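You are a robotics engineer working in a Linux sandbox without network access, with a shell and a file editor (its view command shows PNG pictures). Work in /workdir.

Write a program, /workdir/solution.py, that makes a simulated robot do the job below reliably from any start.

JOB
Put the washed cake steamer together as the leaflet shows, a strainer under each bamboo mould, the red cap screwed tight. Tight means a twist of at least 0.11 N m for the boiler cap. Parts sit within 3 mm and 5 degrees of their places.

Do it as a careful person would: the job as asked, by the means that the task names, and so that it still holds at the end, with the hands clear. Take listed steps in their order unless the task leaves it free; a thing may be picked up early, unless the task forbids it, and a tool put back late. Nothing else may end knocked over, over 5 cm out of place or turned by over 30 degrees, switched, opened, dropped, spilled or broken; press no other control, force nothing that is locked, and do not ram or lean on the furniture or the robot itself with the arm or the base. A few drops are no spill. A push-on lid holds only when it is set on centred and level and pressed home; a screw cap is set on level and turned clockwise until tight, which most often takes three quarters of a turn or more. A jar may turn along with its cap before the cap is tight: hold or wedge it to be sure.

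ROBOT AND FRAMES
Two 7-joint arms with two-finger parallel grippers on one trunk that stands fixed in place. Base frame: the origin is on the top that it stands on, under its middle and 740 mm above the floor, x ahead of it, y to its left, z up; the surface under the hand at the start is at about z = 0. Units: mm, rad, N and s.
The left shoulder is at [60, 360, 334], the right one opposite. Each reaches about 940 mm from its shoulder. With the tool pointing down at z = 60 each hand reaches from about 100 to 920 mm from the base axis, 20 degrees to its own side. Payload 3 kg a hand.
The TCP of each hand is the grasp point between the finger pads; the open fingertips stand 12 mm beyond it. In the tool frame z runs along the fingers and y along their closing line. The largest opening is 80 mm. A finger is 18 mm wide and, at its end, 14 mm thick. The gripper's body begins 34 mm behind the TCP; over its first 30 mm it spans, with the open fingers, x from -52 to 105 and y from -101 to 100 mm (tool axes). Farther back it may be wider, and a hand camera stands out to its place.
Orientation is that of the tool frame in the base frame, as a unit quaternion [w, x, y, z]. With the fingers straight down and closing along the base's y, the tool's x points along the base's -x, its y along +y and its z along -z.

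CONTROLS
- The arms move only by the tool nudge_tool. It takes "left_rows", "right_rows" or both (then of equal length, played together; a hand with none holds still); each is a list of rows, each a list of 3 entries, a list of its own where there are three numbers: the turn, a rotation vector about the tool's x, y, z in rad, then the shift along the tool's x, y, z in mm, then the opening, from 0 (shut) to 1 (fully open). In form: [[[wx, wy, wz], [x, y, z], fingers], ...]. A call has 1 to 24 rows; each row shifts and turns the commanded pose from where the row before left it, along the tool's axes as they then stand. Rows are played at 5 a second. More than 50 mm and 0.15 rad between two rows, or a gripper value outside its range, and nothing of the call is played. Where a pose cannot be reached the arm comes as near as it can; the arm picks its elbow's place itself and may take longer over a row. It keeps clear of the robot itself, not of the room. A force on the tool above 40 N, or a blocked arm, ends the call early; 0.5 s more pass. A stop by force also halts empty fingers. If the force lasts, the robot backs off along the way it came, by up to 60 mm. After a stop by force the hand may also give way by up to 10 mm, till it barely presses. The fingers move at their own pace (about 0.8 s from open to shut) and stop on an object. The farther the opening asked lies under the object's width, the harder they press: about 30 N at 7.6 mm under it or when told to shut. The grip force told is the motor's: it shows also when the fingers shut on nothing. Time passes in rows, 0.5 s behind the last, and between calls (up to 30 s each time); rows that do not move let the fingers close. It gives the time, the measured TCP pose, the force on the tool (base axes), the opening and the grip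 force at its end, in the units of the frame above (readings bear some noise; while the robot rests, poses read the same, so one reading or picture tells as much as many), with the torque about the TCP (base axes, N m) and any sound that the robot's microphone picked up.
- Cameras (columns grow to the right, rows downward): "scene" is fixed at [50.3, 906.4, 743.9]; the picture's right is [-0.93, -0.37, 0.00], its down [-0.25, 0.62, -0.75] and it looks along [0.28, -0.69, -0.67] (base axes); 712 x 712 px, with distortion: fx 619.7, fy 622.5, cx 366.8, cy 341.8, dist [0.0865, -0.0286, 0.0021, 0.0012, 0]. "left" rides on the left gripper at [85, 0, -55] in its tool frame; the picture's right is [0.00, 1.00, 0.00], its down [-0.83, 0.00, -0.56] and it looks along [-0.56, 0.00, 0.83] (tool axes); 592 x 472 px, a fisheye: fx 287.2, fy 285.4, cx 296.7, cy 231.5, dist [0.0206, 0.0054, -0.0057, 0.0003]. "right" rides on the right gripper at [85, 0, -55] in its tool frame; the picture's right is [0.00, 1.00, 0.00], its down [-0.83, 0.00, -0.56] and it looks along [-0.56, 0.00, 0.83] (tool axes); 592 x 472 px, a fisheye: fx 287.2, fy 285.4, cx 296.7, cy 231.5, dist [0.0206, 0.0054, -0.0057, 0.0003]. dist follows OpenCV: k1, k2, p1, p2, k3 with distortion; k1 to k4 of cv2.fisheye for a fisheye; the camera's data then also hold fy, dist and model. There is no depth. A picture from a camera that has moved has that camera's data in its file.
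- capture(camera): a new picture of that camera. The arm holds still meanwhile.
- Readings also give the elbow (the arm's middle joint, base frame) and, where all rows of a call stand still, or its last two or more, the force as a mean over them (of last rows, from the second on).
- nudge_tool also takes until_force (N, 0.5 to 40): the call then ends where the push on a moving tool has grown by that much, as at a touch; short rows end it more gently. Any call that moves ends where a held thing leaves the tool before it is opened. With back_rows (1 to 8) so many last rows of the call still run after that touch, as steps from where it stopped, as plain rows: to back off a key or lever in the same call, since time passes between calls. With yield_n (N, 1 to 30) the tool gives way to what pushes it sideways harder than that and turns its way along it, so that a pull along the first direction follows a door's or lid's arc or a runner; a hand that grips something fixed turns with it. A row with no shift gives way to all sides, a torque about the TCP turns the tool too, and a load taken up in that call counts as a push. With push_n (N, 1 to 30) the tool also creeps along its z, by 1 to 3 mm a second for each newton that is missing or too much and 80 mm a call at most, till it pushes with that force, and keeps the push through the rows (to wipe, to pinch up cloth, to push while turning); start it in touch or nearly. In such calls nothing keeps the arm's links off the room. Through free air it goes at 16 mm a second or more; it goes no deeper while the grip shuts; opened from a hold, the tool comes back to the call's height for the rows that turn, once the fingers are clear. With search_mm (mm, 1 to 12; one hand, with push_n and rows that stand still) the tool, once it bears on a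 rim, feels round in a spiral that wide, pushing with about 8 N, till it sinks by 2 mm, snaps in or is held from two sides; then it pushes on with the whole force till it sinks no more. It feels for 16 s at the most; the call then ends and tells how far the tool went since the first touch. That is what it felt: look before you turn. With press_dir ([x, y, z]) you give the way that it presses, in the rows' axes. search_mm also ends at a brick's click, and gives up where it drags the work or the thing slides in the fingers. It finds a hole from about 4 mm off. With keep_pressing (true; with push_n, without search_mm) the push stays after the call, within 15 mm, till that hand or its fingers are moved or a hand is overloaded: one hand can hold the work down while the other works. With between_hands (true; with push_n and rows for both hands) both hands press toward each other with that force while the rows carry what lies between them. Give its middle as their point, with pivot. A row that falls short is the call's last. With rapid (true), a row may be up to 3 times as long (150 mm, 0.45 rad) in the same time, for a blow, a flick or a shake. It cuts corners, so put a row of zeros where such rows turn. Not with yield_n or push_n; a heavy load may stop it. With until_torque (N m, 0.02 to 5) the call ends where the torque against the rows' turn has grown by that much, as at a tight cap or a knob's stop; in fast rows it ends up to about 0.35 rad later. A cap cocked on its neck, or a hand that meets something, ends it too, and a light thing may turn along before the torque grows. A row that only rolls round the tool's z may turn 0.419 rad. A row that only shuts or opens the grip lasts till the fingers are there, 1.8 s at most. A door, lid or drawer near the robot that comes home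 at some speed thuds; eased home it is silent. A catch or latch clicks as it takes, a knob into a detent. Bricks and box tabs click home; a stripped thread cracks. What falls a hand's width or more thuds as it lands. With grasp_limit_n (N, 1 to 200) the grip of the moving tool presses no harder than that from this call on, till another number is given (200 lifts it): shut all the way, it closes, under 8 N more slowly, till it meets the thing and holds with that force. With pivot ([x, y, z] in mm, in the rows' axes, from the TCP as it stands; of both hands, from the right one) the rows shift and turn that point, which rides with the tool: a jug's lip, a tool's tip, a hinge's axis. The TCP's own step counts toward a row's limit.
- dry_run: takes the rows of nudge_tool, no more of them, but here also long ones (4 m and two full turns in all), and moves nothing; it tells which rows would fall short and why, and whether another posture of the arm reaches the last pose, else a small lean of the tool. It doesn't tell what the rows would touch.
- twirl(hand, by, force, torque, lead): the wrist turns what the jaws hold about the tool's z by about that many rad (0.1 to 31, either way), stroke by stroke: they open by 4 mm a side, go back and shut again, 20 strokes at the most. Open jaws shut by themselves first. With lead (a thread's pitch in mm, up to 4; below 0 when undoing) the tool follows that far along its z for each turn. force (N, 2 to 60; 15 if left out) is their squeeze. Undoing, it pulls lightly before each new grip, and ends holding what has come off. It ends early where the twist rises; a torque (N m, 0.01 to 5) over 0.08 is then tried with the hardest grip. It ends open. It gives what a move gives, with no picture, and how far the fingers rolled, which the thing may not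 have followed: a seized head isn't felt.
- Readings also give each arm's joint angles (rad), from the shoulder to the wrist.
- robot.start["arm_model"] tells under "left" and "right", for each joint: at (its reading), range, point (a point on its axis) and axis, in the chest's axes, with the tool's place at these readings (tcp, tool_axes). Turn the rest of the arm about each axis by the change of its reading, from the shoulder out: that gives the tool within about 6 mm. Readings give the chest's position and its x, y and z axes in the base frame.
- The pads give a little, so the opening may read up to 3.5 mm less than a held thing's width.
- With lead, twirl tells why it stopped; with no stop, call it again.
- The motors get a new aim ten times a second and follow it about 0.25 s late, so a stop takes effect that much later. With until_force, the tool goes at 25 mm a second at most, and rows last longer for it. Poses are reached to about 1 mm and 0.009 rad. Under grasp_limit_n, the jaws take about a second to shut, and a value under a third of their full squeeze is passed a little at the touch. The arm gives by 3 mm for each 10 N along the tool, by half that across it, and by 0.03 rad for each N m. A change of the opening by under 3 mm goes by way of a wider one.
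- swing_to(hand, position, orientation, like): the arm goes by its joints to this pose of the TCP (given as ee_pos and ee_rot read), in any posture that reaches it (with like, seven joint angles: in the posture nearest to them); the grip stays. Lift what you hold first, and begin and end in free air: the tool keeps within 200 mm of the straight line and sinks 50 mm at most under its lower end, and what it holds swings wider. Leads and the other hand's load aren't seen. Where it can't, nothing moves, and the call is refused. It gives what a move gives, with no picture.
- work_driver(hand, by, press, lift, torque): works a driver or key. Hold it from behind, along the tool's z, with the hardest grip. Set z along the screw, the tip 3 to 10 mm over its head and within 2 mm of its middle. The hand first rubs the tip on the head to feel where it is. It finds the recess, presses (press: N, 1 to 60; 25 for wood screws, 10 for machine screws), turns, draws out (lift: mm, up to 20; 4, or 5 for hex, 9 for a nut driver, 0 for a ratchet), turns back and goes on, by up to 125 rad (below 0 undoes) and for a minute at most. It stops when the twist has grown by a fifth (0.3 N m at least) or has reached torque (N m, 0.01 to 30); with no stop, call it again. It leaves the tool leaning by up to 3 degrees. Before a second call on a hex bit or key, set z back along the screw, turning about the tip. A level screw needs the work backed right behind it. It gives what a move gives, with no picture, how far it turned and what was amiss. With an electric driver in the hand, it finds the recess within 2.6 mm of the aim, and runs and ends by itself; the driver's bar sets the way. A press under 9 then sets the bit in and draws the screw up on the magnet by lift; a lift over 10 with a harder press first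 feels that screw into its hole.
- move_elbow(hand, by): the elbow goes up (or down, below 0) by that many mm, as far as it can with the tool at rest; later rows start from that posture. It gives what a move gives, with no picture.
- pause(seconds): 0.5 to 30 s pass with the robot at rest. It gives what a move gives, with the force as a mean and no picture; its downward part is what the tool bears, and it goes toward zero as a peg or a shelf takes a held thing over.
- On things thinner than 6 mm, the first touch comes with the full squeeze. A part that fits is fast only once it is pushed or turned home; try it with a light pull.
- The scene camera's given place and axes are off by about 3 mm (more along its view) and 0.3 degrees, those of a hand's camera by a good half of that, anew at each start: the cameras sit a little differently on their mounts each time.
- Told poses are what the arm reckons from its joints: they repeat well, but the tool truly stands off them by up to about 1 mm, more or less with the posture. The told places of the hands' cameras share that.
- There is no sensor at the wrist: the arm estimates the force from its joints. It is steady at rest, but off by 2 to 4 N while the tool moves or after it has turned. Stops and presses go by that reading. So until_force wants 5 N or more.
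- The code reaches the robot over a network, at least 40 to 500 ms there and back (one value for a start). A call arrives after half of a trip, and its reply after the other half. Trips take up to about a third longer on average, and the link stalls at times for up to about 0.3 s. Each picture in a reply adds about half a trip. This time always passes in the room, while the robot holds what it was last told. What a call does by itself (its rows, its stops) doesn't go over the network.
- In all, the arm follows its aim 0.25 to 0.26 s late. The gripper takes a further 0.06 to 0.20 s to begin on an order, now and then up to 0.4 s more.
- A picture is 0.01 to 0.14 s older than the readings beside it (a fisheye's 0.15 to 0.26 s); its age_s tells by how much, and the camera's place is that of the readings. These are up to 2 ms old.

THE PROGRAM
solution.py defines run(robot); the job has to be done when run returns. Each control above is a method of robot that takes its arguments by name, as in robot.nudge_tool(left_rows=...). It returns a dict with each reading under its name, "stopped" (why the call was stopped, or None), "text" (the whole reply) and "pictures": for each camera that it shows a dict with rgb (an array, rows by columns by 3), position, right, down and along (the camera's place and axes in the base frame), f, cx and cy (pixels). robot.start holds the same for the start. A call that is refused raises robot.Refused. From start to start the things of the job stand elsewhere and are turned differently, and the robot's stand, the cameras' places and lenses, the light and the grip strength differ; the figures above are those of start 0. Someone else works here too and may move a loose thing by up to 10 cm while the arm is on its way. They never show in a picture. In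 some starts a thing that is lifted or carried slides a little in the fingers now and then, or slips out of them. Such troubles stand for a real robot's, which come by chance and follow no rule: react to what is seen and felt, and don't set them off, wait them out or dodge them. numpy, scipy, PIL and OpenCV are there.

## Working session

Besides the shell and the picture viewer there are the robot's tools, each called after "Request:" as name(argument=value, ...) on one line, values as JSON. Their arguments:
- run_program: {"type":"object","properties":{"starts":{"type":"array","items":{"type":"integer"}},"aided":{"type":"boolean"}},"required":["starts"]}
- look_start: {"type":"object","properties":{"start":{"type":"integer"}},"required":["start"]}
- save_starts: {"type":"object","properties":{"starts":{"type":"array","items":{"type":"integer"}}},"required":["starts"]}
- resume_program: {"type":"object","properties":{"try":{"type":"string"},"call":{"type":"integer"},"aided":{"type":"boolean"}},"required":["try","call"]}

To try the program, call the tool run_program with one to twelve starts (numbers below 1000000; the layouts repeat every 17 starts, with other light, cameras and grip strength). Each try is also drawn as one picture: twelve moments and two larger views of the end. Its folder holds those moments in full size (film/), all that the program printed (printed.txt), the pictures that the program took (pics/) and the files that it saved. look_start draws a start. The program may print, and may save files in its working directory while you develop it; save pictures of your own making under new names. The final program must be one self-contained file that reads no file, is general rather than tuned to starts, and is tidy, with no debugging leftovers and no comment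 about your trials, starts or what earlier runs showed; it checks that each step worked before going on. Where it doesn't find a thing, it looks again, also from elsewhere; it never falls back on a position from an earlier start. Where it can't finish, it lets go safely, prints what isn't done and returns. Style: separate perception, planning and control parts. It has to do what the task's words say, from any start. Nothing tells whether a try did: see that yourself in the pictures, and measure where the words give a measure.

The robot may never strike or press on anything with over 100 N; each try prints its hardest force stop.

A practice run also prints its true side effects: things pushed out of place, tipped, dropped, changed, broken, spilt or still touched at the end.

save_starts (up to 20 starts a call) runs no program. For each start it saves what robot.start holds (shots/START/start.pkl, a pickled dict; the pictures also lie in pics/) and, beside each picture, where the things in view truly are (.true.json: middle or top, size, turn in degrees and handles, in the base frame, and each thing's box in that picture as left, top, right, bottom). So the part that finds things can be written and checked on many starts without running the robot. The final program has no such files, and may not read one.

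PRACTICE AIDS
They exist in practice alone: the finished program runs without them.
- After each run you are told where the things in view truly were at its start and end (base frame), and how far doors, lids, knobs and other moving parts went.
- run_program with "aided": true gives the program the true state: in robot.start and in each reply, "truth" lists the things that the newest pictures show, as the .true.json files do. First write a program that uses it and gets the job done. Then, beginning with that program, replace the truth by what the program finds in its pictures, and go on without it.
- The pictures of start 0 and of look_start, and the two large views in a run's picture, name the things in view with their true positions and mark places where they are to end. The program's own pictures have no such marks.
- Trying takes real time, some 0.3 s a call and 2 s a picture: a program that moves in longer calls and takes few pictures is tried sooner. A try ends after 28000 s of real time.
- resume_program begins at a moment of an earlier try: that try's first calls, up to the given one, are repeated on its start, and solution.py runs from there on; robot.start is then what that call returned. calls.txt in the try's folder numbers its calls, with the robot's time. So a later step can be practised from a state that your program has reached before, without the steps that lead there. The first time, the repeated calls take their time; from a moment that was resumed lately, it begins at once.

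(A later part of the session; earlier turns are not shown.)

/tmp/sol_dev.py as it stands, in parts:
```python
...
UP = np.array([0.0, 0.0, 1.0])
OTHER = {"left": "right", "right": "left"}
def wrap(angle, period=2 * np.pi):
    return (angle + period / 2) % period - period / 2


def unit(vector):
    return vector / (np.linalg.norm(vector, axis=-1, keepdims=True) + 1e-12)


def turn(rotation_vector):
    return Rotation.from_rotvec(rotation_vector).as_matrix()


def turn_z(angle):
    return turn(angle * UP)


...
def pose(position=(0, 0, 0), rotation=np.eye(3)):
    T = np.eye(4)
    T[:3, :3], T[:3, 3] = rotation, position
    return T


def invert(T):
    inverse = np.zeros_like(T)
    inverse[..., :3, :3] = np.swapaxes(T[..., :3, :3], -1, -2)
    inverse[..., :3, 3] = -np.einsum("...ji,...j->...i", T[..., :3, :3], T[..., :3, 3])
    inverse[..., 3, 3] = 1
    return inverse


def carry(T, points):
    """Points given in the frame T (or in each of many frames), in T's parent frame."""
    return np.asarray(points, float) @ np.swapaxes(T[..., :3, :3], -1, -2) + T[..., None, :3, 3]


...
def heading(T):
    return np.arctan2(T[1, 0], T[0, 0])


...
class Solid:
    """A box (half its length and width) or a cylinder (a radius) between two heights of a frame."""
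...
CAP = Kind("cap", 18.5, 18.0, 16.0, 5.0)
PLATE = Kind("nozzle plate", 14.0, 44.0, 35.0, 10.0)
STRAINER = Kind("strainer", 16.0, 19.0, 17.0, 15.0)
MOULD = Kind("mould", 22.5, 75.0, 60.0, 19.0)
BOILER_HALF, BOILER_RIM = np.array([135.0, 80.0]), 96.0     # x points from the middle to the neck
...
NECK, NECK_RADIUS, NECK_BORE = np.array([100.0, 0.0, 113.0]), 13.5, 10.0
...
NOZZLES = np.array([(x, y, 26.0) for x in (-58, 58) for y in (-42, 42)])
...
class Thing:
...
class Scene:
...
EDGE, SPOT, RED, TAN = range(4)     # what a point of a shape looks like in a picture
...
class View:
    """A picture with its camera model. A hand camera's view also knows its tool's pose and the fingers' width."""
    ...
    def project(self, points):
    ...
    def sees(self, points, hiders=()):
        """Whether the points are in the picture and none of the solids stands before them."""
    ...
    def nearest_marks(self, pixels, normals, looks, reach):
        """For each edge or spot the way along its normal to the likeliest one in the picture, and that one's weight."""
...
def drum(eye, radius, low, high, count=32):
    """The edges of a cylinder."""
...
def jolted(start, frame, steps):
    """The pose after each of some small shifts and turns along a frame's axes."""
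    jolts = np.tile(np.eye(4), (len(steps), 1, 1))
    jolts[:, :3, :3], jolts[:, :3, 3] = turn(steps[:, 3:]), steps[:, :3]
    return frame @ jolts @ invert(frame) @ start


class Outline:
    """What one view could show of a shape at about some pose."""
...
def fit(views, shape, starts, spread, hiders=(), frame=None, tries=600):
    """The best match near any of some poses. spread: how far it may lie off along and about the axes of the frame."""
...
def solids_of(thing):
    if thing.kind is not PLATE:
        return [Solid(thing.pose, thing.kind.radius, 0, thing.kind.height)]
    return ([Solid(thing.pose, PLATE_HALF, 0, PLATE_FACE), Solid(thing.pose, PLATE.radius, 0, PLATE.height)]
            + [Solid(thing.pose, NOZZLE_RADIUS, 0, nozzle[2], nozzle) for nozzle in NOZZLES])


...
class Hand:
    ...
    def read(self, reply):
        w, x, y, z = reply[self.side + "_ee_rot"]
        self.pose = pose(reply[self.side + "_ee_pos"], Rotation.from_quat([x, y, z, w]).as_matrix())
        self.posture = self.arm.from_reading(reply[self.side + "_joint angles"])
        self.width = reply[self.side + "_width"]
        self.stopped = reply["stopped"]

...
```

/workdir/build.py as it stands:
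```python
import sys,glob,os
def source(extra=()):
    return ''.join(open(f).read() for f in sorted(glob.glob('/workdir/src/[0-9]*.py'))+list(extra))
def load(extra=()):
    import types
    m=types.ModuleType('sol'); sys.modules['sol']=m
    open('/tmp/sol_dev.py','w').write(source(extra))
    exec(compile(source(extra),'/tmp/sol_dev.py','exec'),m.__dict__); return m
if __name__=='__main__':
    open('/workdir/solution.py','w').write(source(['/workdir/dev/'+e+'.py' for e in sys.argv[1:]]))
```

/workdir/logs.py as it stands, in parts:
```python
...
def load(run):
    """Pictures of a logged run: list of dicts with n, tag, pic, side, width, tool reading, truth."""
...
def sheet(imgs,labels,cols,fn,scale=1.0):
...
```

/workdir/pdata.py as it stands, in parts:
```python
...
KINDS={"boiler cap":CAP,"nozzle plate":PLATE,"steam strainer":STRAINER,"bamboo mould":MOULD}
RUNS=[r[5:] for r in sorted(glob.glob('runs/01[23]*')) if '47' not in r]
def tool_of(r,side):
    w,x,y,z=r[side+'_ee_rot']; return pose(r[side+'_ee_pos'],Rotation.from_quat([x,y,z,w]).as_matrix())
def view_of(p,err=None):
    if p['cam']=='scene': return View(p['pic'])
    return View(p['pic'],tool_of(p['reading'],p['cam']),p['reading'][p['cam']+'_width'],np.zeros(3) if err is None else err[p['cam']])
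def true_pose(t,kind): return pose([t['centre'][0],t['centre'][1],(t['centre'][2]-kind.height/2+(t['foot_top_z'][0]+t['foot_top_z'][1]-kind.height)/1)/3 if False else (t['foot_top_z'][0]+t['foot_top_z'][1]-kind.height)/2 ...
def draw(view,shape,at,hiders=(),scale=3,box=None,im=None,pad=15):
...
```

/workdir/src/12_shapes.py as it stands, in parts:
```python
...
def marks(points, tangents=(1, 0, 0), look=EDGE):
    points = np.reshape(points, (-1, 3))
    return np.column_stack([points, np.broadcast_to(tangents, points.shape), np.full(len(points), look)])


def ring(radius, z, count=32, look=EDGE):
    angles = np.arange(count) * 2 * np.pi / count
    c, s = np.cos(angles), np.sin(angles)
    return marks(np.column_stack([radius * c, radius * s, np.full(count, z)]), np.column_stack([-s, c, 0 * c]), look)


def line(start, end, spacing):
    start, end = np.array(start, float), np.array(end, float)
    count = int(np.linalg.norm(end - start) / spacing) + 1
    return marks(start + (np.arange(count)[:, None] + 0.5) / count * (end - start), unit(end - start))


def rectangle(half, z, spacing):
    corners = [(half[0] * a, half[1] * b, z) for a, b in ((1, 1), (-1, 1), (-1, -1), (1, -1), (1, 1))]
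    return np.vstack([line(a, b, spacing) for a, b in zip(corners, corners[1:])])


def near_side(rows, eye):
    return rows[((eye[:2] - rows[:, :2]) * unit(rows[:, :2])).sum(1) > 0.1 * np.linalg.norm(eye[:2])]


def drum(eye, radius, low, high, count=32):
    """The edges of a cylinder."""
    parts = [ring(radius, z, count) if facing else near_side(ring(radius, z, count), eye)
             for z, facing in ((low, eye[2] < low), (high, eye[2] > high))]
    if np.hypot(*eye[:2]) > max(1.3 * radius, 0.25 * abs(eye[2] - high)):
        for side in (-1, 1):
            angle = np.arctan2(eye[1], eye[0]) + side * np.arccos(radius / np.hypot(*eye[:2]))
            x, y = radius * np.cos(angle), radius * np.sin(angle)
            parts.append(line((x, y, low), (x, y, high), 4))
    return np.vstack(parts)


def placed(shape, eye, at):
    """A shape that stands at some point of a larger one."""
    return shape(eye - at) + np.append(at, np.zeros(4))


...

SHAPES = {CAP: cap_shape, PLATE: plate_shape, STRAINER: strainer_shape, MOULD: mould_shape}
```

```bash
cd /workdir && export OMP_NUM_THREADS=1 OPENBLAS_NUM_THREADS=1 && python3 - <<'E'
s=open('src/12_shapes.py').read()
s=s.replace('''SHAPES = {CAP''','''def pads_shape(eye):
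    """The edges of the wide open fingers' pads, in the tool frame."""
    corners = np.array([(8.8, 41.5, 9.8), (8.8, 49.2, 9.8), (8.8, 49.2, -4.3), (-9.9, 49.2, -4.3), (-9.9, 40.9, -4.3), (-9.9, 40.9, 2)])
    edges = [*zip(corners, corners[1:]), np.array([(8.8, 54.4, 9), (8.8, 54.4, -3)])]
    return np.vstack([line(a * [1, side, 1], b * [1, side, 1], 1)[1:-1] for a, b in edges for side in (1, -1)])


SHAPES = {CAP''')
open('src/12_shapes.py','w').write(s)
E
cat >> pdata.py <<'E'
import os
def calib(run,P):
    f=f'/workdir/my/cal_{run}.pkl'
    if os.path.exists(f): return pickle.load(open(f,'rb'))
    err={}
    for side in OTHER:
        vs=[]
        for p in [p for p in P if p['cam']==side and p['reading'][side+'_width']>79][:4]:
            T=tool_of(p['reading'],side); v=View(p['pic']); v.position=carry(invert(T),v.position)[0]; v.axes=v.axes@T[:3,:3]; vs.append(v)
        err[side]=-fit(vs,pads_shape,[pose()],[1.6,1.6,1.6,1e-5,1e-5,1e-5]).pose[:3,3]
    pickle.dump(err,open(f,'wb')); return err
def true_scene(p):
    """things (not held), held thing, boiler, trays, leaflet"""
    sc=Scene(); held=None
    for t in p['truth']:
        c,y=t['centre'],np.radians(t['yaw'])
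        if 'steamer boiler' in t['name']: sc.boiler=pose([c[0],c[1],0],turn_z(y))
        elif 'leaflet' in t['name']: sc.leaflet=pose([c[0],c[1],0],turn_z(y+np.pi/2))@pose([-96.5,0,0])
        elif 'tray' in t['name']: sc.trays.append(pose([c[0],c[1],0],turn_z(y+np.pi/2)))
        elif t['name'] in KINDS:
            k=KINDS[t['name']]; th=Thing(k,true_pose(t,k)); th.t=t
            if p['cam']!='scene' and p['reading'][p['cam']+'_gripper_force']>5 and np.linalg.norm(tool_of(p['reading'],p['cam'])[:3,3]-th.pose[:3,3]-k.grip*UP)<33 and p['reading'][p['cam']+'_width']>20: held=th
            else: sc.things.append(th)
    return sc,held
def true_hiders(sc,held,without=None):
    H=[s for t in sc.things+([held] if held else []) if t is not without for s in solids_of(t)]
    if sc.boiler is not None and without!='boiler': H+=[Solid(sc.boiler,BOILER_HALF-1,0,BOILER_RIM-1.5)]
    return H
E
cat > m19.py <<'E'
from pdata import *
what=sys.argv[1]; rng=np.random.default_rng(int(sys.argv[2]) if len(sys.argv)>2 else 0)
ims=[];labs=[]
for r in rng.permutation(RUNS)[:10]:
    st,P=logs.load(r); err=calib(r,P); C=[]
    for p in P[1:]:
        sc,held=true_scene(p)
        for t in sc.things+([held] if held else []):
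            if t.kind.name==what and t.t['tilt']<3 and np.linalg.norm(t.pose[:3,3]-p['pic']['position'])<float(sys.argv[3]): C.append((p,sc,held,t,SHAPES[t.kind],t.pose))
        if sc.boiler is not None and np.linalg.norm(sc.boiler[:3,3]-p['pic']['position'])<float(sys.argv[3]):
            if what=='neck' and not any(t.kind is CAP and t.pose[2,3]>90 for t in sc.things) and p['n']<45: C.append((p,sc,held,'boiler',neck_shape,sc.boiler@pose(NECK*[1,1,0])))
            if what=='boiler': C.append((p,sc,held,'boiler',boiler_shape,sc.boiler))
        if what=='tray' and 'survey' in p['tag']: C+=[(p,sc,held,None,tray_shape,T) for T in sc.trays]
        if what=='leaflet' and sc.leaflet is not None and np.linalg.norm(sc.leaflet[:3,3]-p['pic']['position'])<float(sys.argv[3]): C.append((p,sc,held,None,leaflet_shape,sc.leaflet))
    for k in rng.permutation(len(C))[:2]:
        p,sc,held,t,shape,at=C[k]; v=view_of(p,err); H=true_hiders(sc,held,t)
        m=fit([v],shape,[at],[1,1,0.3,1e-5,1e-5,0.01],H)
        ims.append(draw(v,shape,m.pose,H)); labs.append(f"{r[-2:]} {p['n']} {(m.pose-at)[:3,3].round(1)} e{m.edges:.2f} c{m.colours:.2f}")
logs.sheet(ims,labs,5,'my/a.png',1.0)
E
python3 m19.py strainer 0 200
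```

```text
(no output)
```

View /workdir/my/a.png

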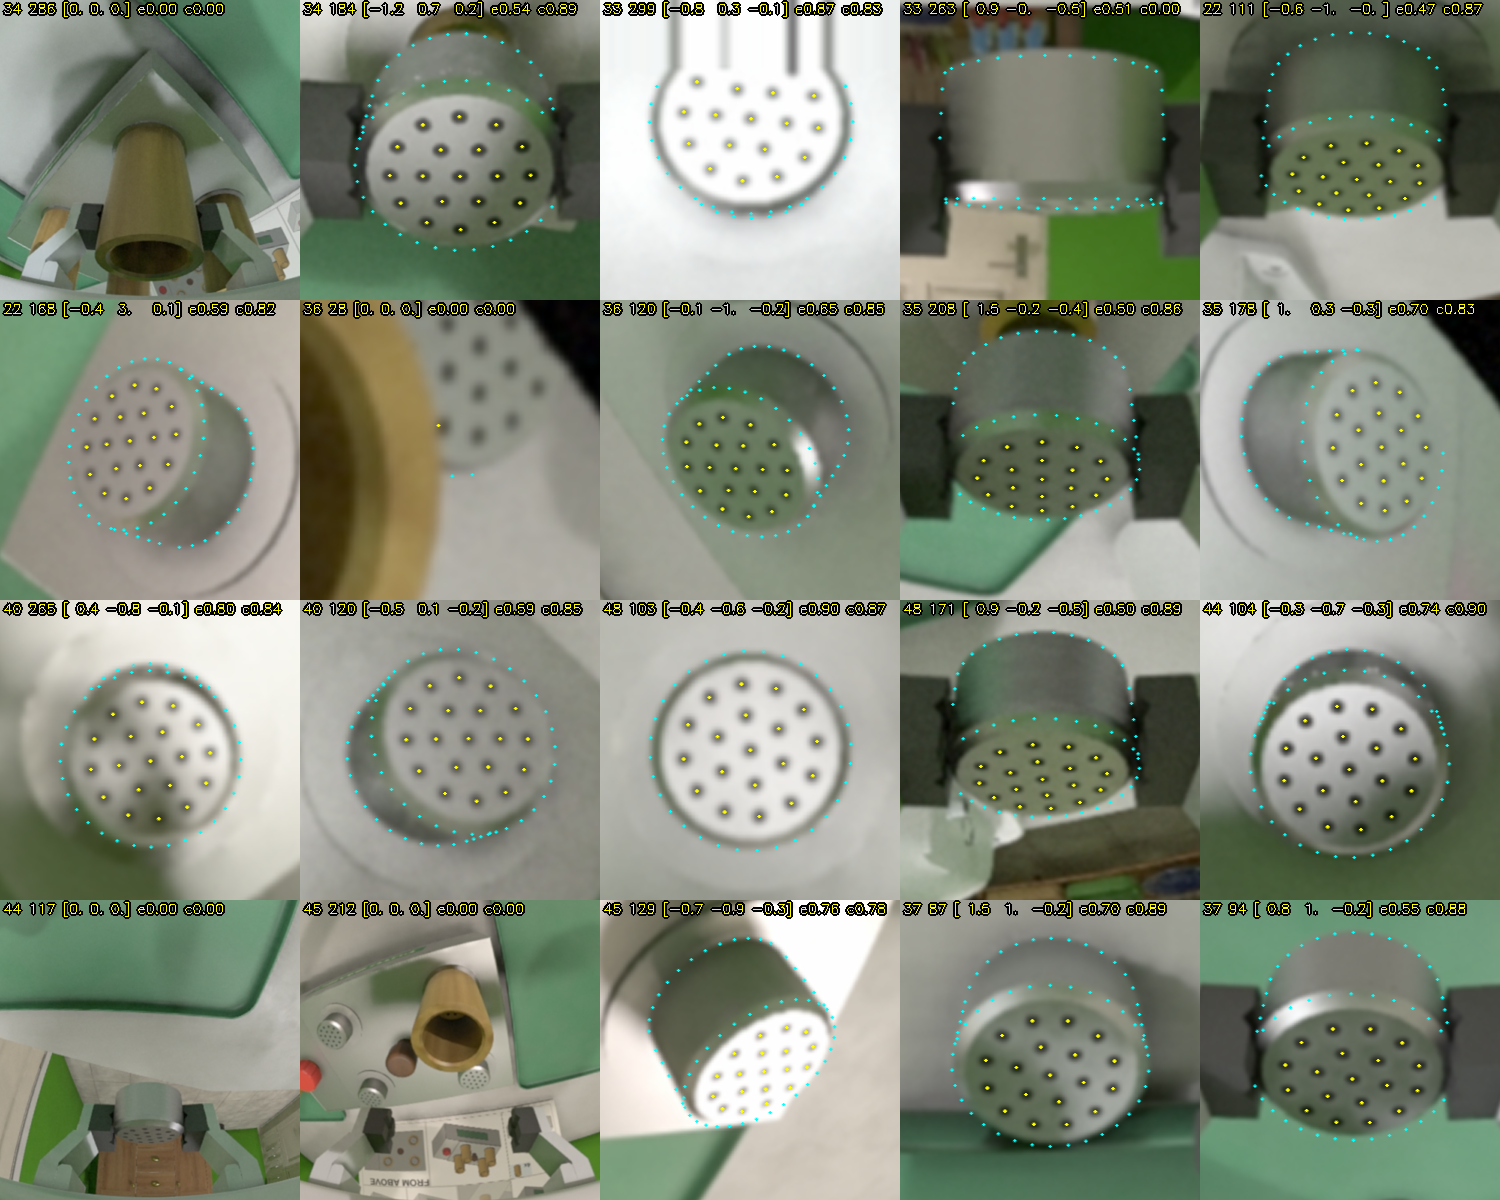

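```bash
cd /workdir && export OMP_NUM_THREADS=1 OPENBLAS_NUM_THREADS=1 && python3 m19.py cap 0 200 && cp my/a.png my/a1.png && python3 m19.py mould 0 220 && cp my/a.png my/a2.png && python3 m19.py neck 0 330 && cp my/a.png my/a3.png && python3 -c "
import cv2,numpy as np
a=[cv2.imread(f'/workdir/my/a{k}.png') for k in (1,2,3)]
cv2.imwrite('/workdir/my/a.png',np.vstack([a[0][:600],a[1][:600],a[2][:300]]))"
```

```text
(no output)
```

View /workdir/my/a.png

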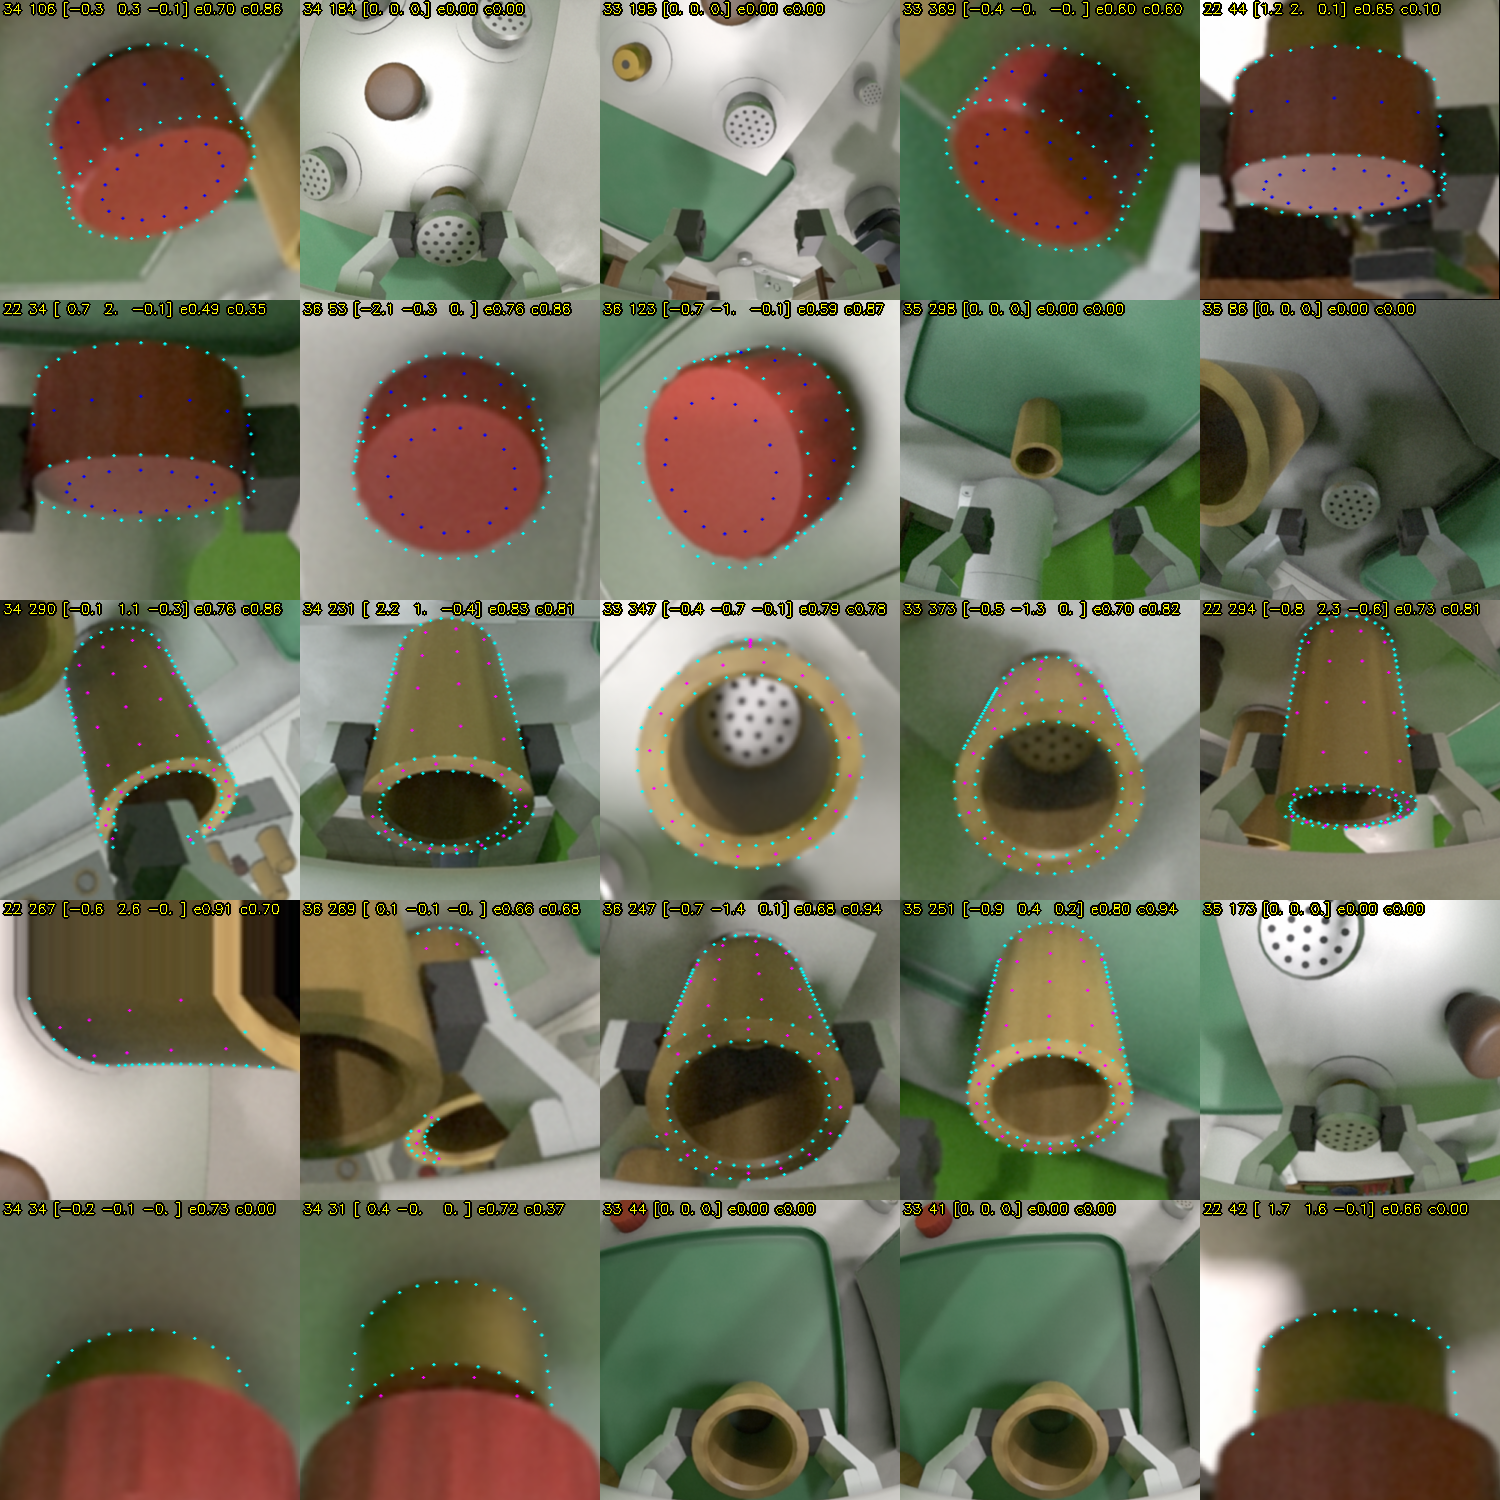

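```bash
cd /workdir && export OMP_NUM_THREADS=1 OPENBLAS_NUM_THREADS=1 && cat > m20.py <<'E'
from pdata import *
rng=np.random.default_rng(1)
ims=[];labs=[]
for r in rng.permutation(RUNS)[:10]:
    st,P=logs.load(r); err=calib(r,P); C=[];K=[]
    for p in P[1:]:
        sc,held=true_scene(p)
        for t in sc.things:
            if t.kind is PLATE and t.pose[2,3]>80:
                v=None
                for nz in NOZZLES:
                    at=t.pose@pose(nz*[1,1,0])
                    if np.linalg.norm(at[:3,3]-p['pic']['position'])<150 and not any(np.linalg.norm(u.pose[:2,3]-at[:2,3])<12 and u.pose[2,3]<110 for u in sc.things+([held] if held else [])): C.append((p,sc,held,t,nozzle_shape,at))
                if np.linalg.norm(t.pose[:3,3]-p['pic']['position'])<150: K.append((p,sc,held,t,lambda e:np.vstack([drum(e,14,30,44),drum(e,9,11,28)]),t.pose))
    n=0
    for L,most in ((C,1),(K,2)):
      for k in rng.permutation(len(L)):
        p,sc,held,t,shape,at=L[k]; v=view_of(p,err); H=true_hiders(sc,held,t)
        m=fit([v],shape,[at],[1,1,0.3,1e-5,1e-5,0.01] if L is C else [1e-3]*6,H)
        if m.in_view<0.8: continue
        ims.append(draw(v,shape,m.pose,H,pad=3 if L is C else 10)); labs.append(f"{r[-2:]} {p['n']} {(m.pose-at)[:3,3].round(1)} e{m.edges:.2f} c{m.colours:.2f}"); n+=1
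        if n>=most: break
logs.sheet(ims,labs,5,'my/a.png',1.0)
E
python3 m20.py
```

```text
(no output)
```

View /workdir/my/a.png

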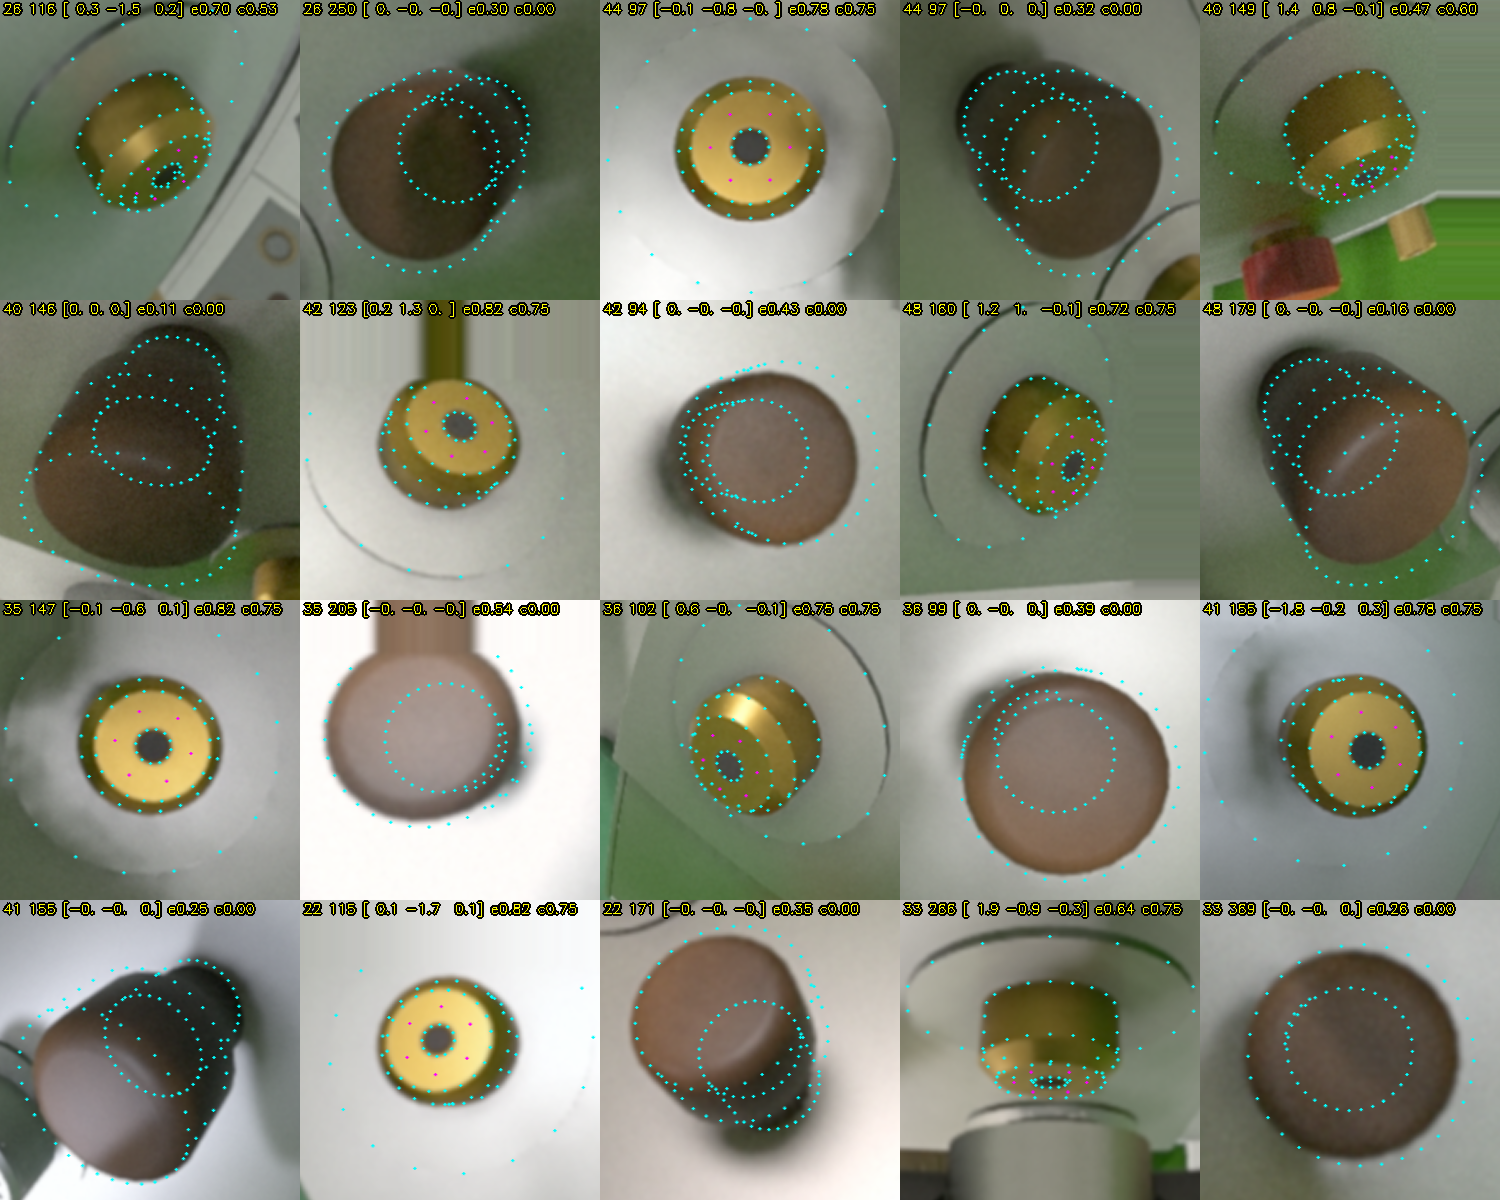

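```bash
cd /workdir && export OMP_NUM_THREADS=1 OPENBLAS_NUM_THREADS=1 && python3 - <<'E'
s=open('src/12_shapes.py').read()
a=s.index('def drum('); b=s.index('def placed(')
s=s[:a]+'''def turned(eye, profile, count=32):
    """The edges of a round body, from its radii and heights, bottom to top."""
    profile = np.array([(0, profile[0][1]), *profile, (0, profile[-1][1])], float)
    normals = unit(np.diff(profile, axis=0))[:, ::-1] * [1, -1]
    parts = []
    for (radius, z), faces in zip(profile[1:], zip(normals, normals[1:])):
        rows = ring(radius, z, count)
        to_eye = np.column_stack([unit(rows[:, :2]) @ eye[:2] - radius, np.full(count, eye[2] - z)])
        parts.append(rows[(to_eye @ np.transpose(faces)).max(1) > 0])
    for low, high, (outward, upward) in zip(profile[1:-2], profile[2:], normals[1:]):
        facing = (low[0] - upward / outward * (eye[2] - low[1])) / (np.hypot(*eye[:2]) + 1e-9)
        if high[1] - low[1] > 5 and abs(facing) < 0.75 and np.hypot(*eye[:2]) > 0.25 * abs(eye[2] - high[1]):
            for angle in np.arctan2(eye[1], eye[0]) + np.arccos(facing) * np.array([1, -1]):
                parts.append(line(*((r * np.cos(angle), r * np.sin(angle), z) for r, z in (low, high)), 4))
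    return np.vstack(parts)


'''+s[b:]
open('src/12_shapes.py','w').write(s)
E
cat > m21.py <<'E'
from pdata import *
what=sys.argv[1]
def strainer(par):
    r0,z0,r1,z1,r2,z2,d1,d2=par
    def shape(eye):
        parts=[turned(eye,[(r0,z0),(r1,z1),(r2,z2)])]
        if eye[2] > STRAINER.height + 0.2 * np.hypot(*eye[:2]):
            holes = np.vstack([ring(radius, z2, count) for radius, count in ((0, 1), (d1, 6), (d2, 12))])
            parts += [marks(holes[:, :3], tangent, SPOT) for tangent in (unit(eye * [1, 1, 0]), unit(np.cross(UP, eye)))]
        return np.vstack(parts)
    return shape
def cap(par):
    r0,z0,r1,z1,r2,z2=par
    return lambda eye: turned(eye,[(r0,z0),(r1,z1),(r2,z2)])
def mould(par):
    r0,z0,r1,z1,r2=par
    return lambda eye: np.vstack([turned(eye,[(r0,z0),(r1,z1)]),ring(r2,z1)])
def nozzle(par):
    r0,z0,r1,z1,r2,z2,h,d,dz=par
    return lambda eye: np.vstack([turned(eye,[(r0,z0),(r1,z1),(r2,z2)],20),ring(h,z2,12),near_side(ring(d,dz,24),eye)])
def neck(par):
    r0,z0,r1,z1,h=par
    return lambda eye: np.vstack([turned(eye,[(r0,z0),(r1,z1)]),ring(h,z1)])
def knob(par):
    return lambda eye: turned(eye,np.reshape(par,(-1,2)),24)
def plate(par):
    x,y,z,nx,ny=par
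    return lambda eye: np.vstack([rectangle((x,y),z,10.3)]+[placed(nozzle([11.3,13,11.3,22,9,26,2.8,25,13]),eye,np.array([a*nx,b*ny,0])) for a in (1,-1) for b in (1,-1)])
def boiler(par):
    x,y,z,d,dz=par
    return lambda eye: np.vstack([rectangle((x,y),z,7.1),line((d,-y,dz),(d,y,dz),7.1)])
def tray(par):
    x,y,z=par
    return lambda eye: rectangle((x,y),z,10.3)
def leaflet(par):
    L,W,lean_,x0,z0=par
    def shape(eye):
        sheet = rectangle((L / 2, W), 0, 10.3)
        frame = pose([x0,0,z0],turn([0, np.radians(lean_/3) - np.pi / 2, 0])) @ pose([L / 2, 0, 0])
        return marks(carry(frame, sheet[:, :3]), sheet[:, 3:6] @ frame[:3, :3].T)
    return shape
SP=dict(strainer=(strainer,[16,0,16,16.5,14.5,19,5.6,10.6],200),cap=(cap,[18.2,0,18.2,17,17.2,18],200),mould=(mould,[22.5,0,22.5,75,17.5],240),
  nozzle=(nozzle,[11.3,13,11.3,22,9,26,2.8,25,13],170),neck=(neck,[13.5,96,13.5,113,10],230),knob=(knob,[14,24,14,41,11.5,44],170),plate=(plate,[100,81,11,58,42],300),
  boiler=(boiler,[135,80,96,63,96],400),tray=(tray,[180,160,14],480),leaflet=(leaflet,[305,210,90,0,0],500))
mk,par,far=SP[what]; par=np.array(par,float)+0.0123; par0=par.copy()
rng=np.random.default_rng(0); D=[]
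for r in RUNS:
    st,P=logs.load(r); err=calib(r,P); C=[]
    for p in P[1:]:
        if p['cam']=='scene': continue
        sc,held=true_scene(p); near=lambda at:np.linalg.norm(at[:3,3]-p['pic']['position'])<far
        for t in sc.things:
            if t.t['tilt']>0: continue
            if t.kind.name==what and near(t.pose): C.append((p,sc,held,t,t.pose))
            if t.kind is PLATE:
                T=t.pose.copy(); 
                if T[2,3]>80: T[2,3]=86.5
                if what=='knob' and near(T) or what=='plate' and near(T) and not any(u.kind is MOULD and u.pose[2,3]>80 for u in sc.things): C.append((p,sc,held,t,T))
                if what=='nozzle': C+=[(p,sc,held,t,at) for at in [T@pose(nz*[1,1,0]) for nz in NOZZLES] if near(at) and not any(np.linalg.norm(u.pose[:2,3]-at[:2,3])<12 and u.pose[2,3]<110 for u in sc.things+([held] if held else []))]
        if sc.boiler is not None:
            if what=='neck' and near(sc.boiler@pose(NECK)) and not any(t.kind is CAP and t.pose[2,3]>90 for t in sc.things) and p['n']<45 and 'run/do/put' not in p['tag']: C.append((p,sc,held,'boiler',sc.boiler@pose(NECK*[1,1,0])))
            if what=='boiler' and near(sc.boiler) and p['n']<70 and not any(t.kind is PLATE and t.pose[2,3]>60 for t in sc.things+([held] if held else [])): C.append((p,sc,held,'boiler',sc.boiler))
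        if what=='tray': C+=[(p,sc,held,None,T) for T in sc.trays if near(T)]
        if what=='leaflet' and sc.leaflet is not None and near(sc.leaflet): C.append((p,sc,held,None,sc.leaflet))
    n=0
    for k in rng.permutation(len(C)):
        p,sc,held,t,at=C[k]; v=view_of(p,err); H=true_hiders(sc,held,t)
        if Outline(v,mk(par),at,H).in_view>(0.7 if far<250 else 0.45):
            v.edges;v.directions;v.spots; v.tints; del v.logs; v.rgb=v.rgb.astype(np.uint8); D.append((v,at,H,r,p['n'])); n+=1
            if n>=5: break
print(len(D))
sp=np.array([1,1,0.3,2e-3,2e-3,0.01 if what in('strainer','plate','boiler','tray','leaflet') else 1e-4]); N=len(par)
for it in range(4):
    shape=mk(par); A=np.zeros((N,N)); b=np.zeros(N); O=[]; ims=[]; labs=[]
    for v,at,H,r,n in D:
        m=fit([v],shape,[at],sp,H,tries=200); O.append(np.append((m.pose-at)[:3,3],[np.degrees(wrap(heading(m.pose)-heading(at))),m.edges,m.colours]))
        eye=carry(invert(m.pose),v.position)[0]; rows=shape(eye); seen=v.sees(carry(m.pose,rows[:,:3]),H)
        if seen.sum()<6: continue
        pts=carry(m.pose,rows[seen,:3]); px=v.project(pts); nn=v.normals(pts,rows[seen,3:6]@m.pose[:3,:3].T); looks=rows[seen,6].astype(int)
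        off,w=v.nearest_marks(px,nn,looks,2.0 if it<2 else 1.5); J=[]
        for k in range(N):
            r2=mk(par+1e-5*np.eye(N)[k])(eye)
            if len(r2)!=len(rows): break
            J.append(((v.project(carry(m.pose,r2[seen,:3]))-px)*nn).sum(1)/1e-5)
        else:
            for k in range(6): J.append(((v.project(carry(jolted(m.pose,pose(m.pose[:3,3]),1e-5*np.eye(6)[k:k+1])[0],rows[seen,:3]))-px)*nn).sum(1)/1e-5)
            J=np.array(J); AA=(J*w)@J.T; bb=(J*w)@off; AA[N:,N:]+=np.diag(sp**-2.0); bb[N:N+3]-=(m.pose-at)[:3,3]/sp[:3]**2
            K=AA[:N,N:]@np.linalg.inv(AA[N:,N:]); A+=AA[:N,:N]-K@AA[N:,:N]; b+=bb[:N]-K@bb[N:]
        if it==3 and len(ims)<20 and rng.random()<0.4: ims.append(draw(v,shape,m.pose,H,pad=8)); labs.append(f"{r[-2:]} {n} {(m.pose-at)[:3,3].round(1)} e{m.edges:.2f} c{m.colours:.2f}")
    O=np.array(O); print(par,'mean',O.mean(0),'sd',O.std(0))
    par=par+1.3*np.linalg.solve(A+5*np.eye(N),b+5*(par0-par))
print(par)
logs.sheet(ims,labs,5,f'my/{what}.png',1.0)
E
(for w in strainer cap mould nozzle neck; do echo $w; python3 m21.py $w; done) > /tmp/o1 2>&1 & (for w in knob plate boiler tray leaflet; do echo $w; python3 m21.py $w; done) > /tmp/o2 2>&1; wait; cat /tmp/o1 /tmp/o2
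```

```text
strainer
65
[16.01  0.01 16.01 16.51 14.51 19.01  5.61 10.61] mean [-0.01 -0.   -0.15 -0.05  0.67  0.81] sd [0.99 0.98 0.23 0.19 0.11 0.15]
[15.9   0.1  15.93 16.81 14.22 19.21  5.47 10.47] mean [-0.02 -0.01 -0.01 -0.05  0.68  0.81] sd [0.98 0.97 0.21 0.19 0.11 0.15]
[15.89  0.02 15.95 16.82 14.08 19.16  5.5  10.5 ] mean [-0.01 -0.01 -0.01 -0.03  0.69  0.81] sd [0.98 0.96 0.21 0.24 0.11 0.15]
[15.88  0.   15.96 16.82 14.02 19.13  5.5  10.5 ] mean [-0.01 -0.02  0.   -0.04  0.69  0.81] sd [0.98 0.96 0.21 0.21 0.11 0.15]
[15.88  0.   15.96 16.83 13.99 19.13  5.5  10.5 ]
cap
70
[18.21  0.01 18.21 17.01 17.21 18.01] mean [-0.07  0.26 -0.17  0.    0.75  0.  ] sd [1.15 1.08 0.16 0.   0.09 0.  ]
[18.16 -0.95 18.18 16.12 17.18 17.33] mean [-0.07  0.03 -0.07  0.    0.75  0.  ] sd [1.12 1.15 0.16 0.   0.07 0.  ]
[18.12 -0.88 18.12 16.   17.09 17.39] mean [-0.04  0.05 -0.04 -0.    0.75  0.  ] sd [1.13 1.14 0.17 0.   0.07 0.  ]
[18.12 -0.84 18.11 15.91 17.05 17.39] mean [-0.02  0.06 -0.03 -0.    0.75  0.  ] sd [1.14 1.15 0.17 0.   0.07 0.  ]
[18.12 -0.83 18.11 15.84 17.02 17.39]
mould
59
[22.51  0.01 22.51 75.01 17.51] mean [ 0.04 -0.12  0.02  0.    0.79  0.  ] sd [1.07 0.99 0.19 0.   0.06 0.  ]
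[22.38  0.33 22.5  75.17 17.59] mean [ 0.03 -0.1   0.01  0.    0.79  0.  ] sd [1.08 0.98 0.2  0.   0.06 0.  ]
[22.35  0.22 22.52 75.13 17.71] mean [ 0.03 -0.09  0.01  0.    0.79  0.  ] sd [1.08 1.   0.21 0.   0.06 0.  ]
[22.34  0.22 22.51 75.11 17.8 ] mean [ 0.03 -0.09  0.01  0.    0.79  0.  ] sd [1.08 1.01 0.22 0.   0.06 0.  ]
[22.32  0.21 22.51 75.09 17.87]
nozzle
67
[11.31 13.01 11.31 22.01  9.01 26.01  2.81 25.01 13.01] mean [ 0.01 -0.27  0.07 -0.    0.78  0.  ] sd [1.09 1.08 0.15 0.   0.1  0.  ]
[11.57 13.26 11.48 22.48  9.01 26.42  2.75 24.77 13.14] mean [ 0.   -0.26  0.07 -0.    0.8   0.  ] sd [1.1  1.08 0.18 0.   0.09 0.  ]
[11.65 13.39 11.66 22.92  9.02 26.6   2.72 24.55 12.99] mean [-0.01 -0.24  0.05 -0.    0.81  0.  ] sd [1.1  1.1  0.2  0.   0.09 0.  ]
[11.67 13.45 11.73 23.09  9.03 26.64  2.73 24.5  12.96] mean [-0.02 -0.24  0.03 -0.    0.81  0.  ] sd [1.11 1.1  0.2  0.   0.09 0.  ]
[11.68 13.44 11.75 23.13  9.04 26.63  2.73 24.48 12.92]
neck
15
[ 13.51  96.01  13.51 113.01  10.01] mean [-0.23 -0.12 -0.11 -0.    0.83  0.  ] sd [0.68 0.84 0.08 0.   0.06 0.  ]
[ 13.24  96.02  13.23 113.2    9.91] mean [-0.3  -0.07 -0.03 -0.    0.84  0.  ] sd [0.69 0.82 0.09 0.   0.06 0.  ]
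[ 13.16  95.87  13.2  113.24   9.85] mean [-0.32 -0.04 -0.01 -0.    0.84  0.  ] sd [0.69 0.81 0.09 0.   0.06 0.  ]
[ 13.14  95.89  13.19 113.24   9.84] mean [-0.32 -0.04 -0.   -0.    0.84  0.  ] sd [0.69 0.81 0.09 0.   0.06 0.  ]
[ 13.14  95.89  13.19 113.24   9.83]
knob
66
[14.01 24.01 14.01 41.01 11.51 44.01] mean [ 0.04  0.   -0.08 -0.    0.71  0.  ] sd [0.99 0.93 0.11 0.   0.15 0.  ]
[13.83 23.92 13.89 40.85 11.51 43.95] mean [ 0.07  0.05 -0.08 -0.    0.71  0.  ] sd [1.01 0.96 0.11 0.   0.15 0.  ]
[13.7  24.05 13.77 40.82 11.51 44.  ] mean [ 0.09  0.03 -0.04 -0.    0.71  0.  ] sd [1.01 0.97 0.12 0.   0.15 0.  ]
[13.68 24.11 13.74 40.76 11.53 43.96] mean [ 0.09  0.02 -0.01 -0.    0.72  0.  ] sd [1.   0.97 0.13 0.   0.15 0.  ]
[13.68 24.16 13.72 40.72 11.56 43.95]
plate
68
[100.01  81.01  11.01  58.01  42.01] mean [-0.16 -0.2   0.02 -0.04  0.75  0.  ] sd [0.88 1.22 0.44 0.29 0.09 0.  ]
[99.95 80.83 10.83 58.05 42.  ] mean [-0.19 -0.17  0.09 -0.04  0.75  0.  ] sd [0.86 1.22 0.44 0.29 0.09 0.  ]
[99.9  80.78 10.77 58.08 42.01] mean [-0.19 -0.15  0.1  -0.03  0.76  0.  ] sd [0.86 1.21 0.45 0.29 0.09 0.  ]
[99.9  80.77 10.77 58.1  42.02] mean [-0.19 -0.14  0.09 -0.04  0.76  0.  ] sd [0.86 1.21 0.45 0.29 0.09 0.  ]
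[99.88 80.76 10.78 58.12 42.02]
boiler
70
[135.01  80.01  96.01  63.01  96.01] mean [-0.34  0.5  -0.36 -0.03  0.72  0.  ] sd [0.91 0.93 0.27 0.38 0.07 0.  ]
[134.49  79.7   95.58  62.58  95.89] mean [-0.4   0.18 -0.19 -0.01  0.77  0.  ] sd [0.82 1.07 0.25 0.36 0.06 0.  ]
[134.63  79.73  94.99  62.49  95.39] mean [-0.46  0.12 -0.09 -0.03  0.78  0.  ] sd [0.71 1.01 0.24 0.37 0.06 0.  ]
[134.78  79.76  94.71  62.5   95.16] mean [-0.45  0.18 -0.05 -0.02  0.79  0.  ] sd [0.72 1.   0.23 0.37 0.05 0.  ]
[134.81  79.76  94.64  62.47  95.09]
tray
70
[180.01 160.01  14.01] mean [ 0.54 -0.16 -0.19 -0.01  0.77  0.  ] sd [1.47 1.23 0.13 0.35 0.1  0.  ]
[180.02 159.94  12.71] mean [ 0.54 -0.35 -0.22  0.    0.81  0.  ] sd [1.21 1.07 0.18 0.31 0.09 0.  ]
[179.37 159.61  11.99] mean [ 0.32 -0.41 -0.2   0.03  0.83  0.  ] sd [1.08 1.   0.19 0.29 0.09 0.  ]
[178.85 159.33  11.74] mean [ 0.13 -0.39 -0.11  0.04  0.84  0.  ] sd [1.05 0.94 0.19 0.29 0.09 0.  ]
[178.73 159.2   11.54]
leaflet
34
[305.01 210.01  90.01   0.01   0.01] mean [ 0.88 -0.05  0.21 -0.01  0.69  0.  ] sd [1.18 1.23 0.2  0.49 0.09 0.  ]
[304.98 209.98  89.57   0.99   0.62] mean [ 0.33 -0.1   0.13 -0.04  0.73  0.  ] sd [1.51 1.2  0.18 0.49 0.08 0.  ]
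[304.38 210.36  89.16   1.23   1.23] mean [ 0.25 -0.13  0.15 -0.02  0.78  0.  ] sd [1.58 0.86 0.2  0.45 0.08 0.  ]
[303.92 211.07  89.17   1.34   1.74] mean [ 0.22 -0.45  0.16  0.05  0.81  0.  ] sd [1.55 0.72 0.23 0.38 0.06 0.  ]
[303.38 211.29  89.21   1.22   2.49]
```

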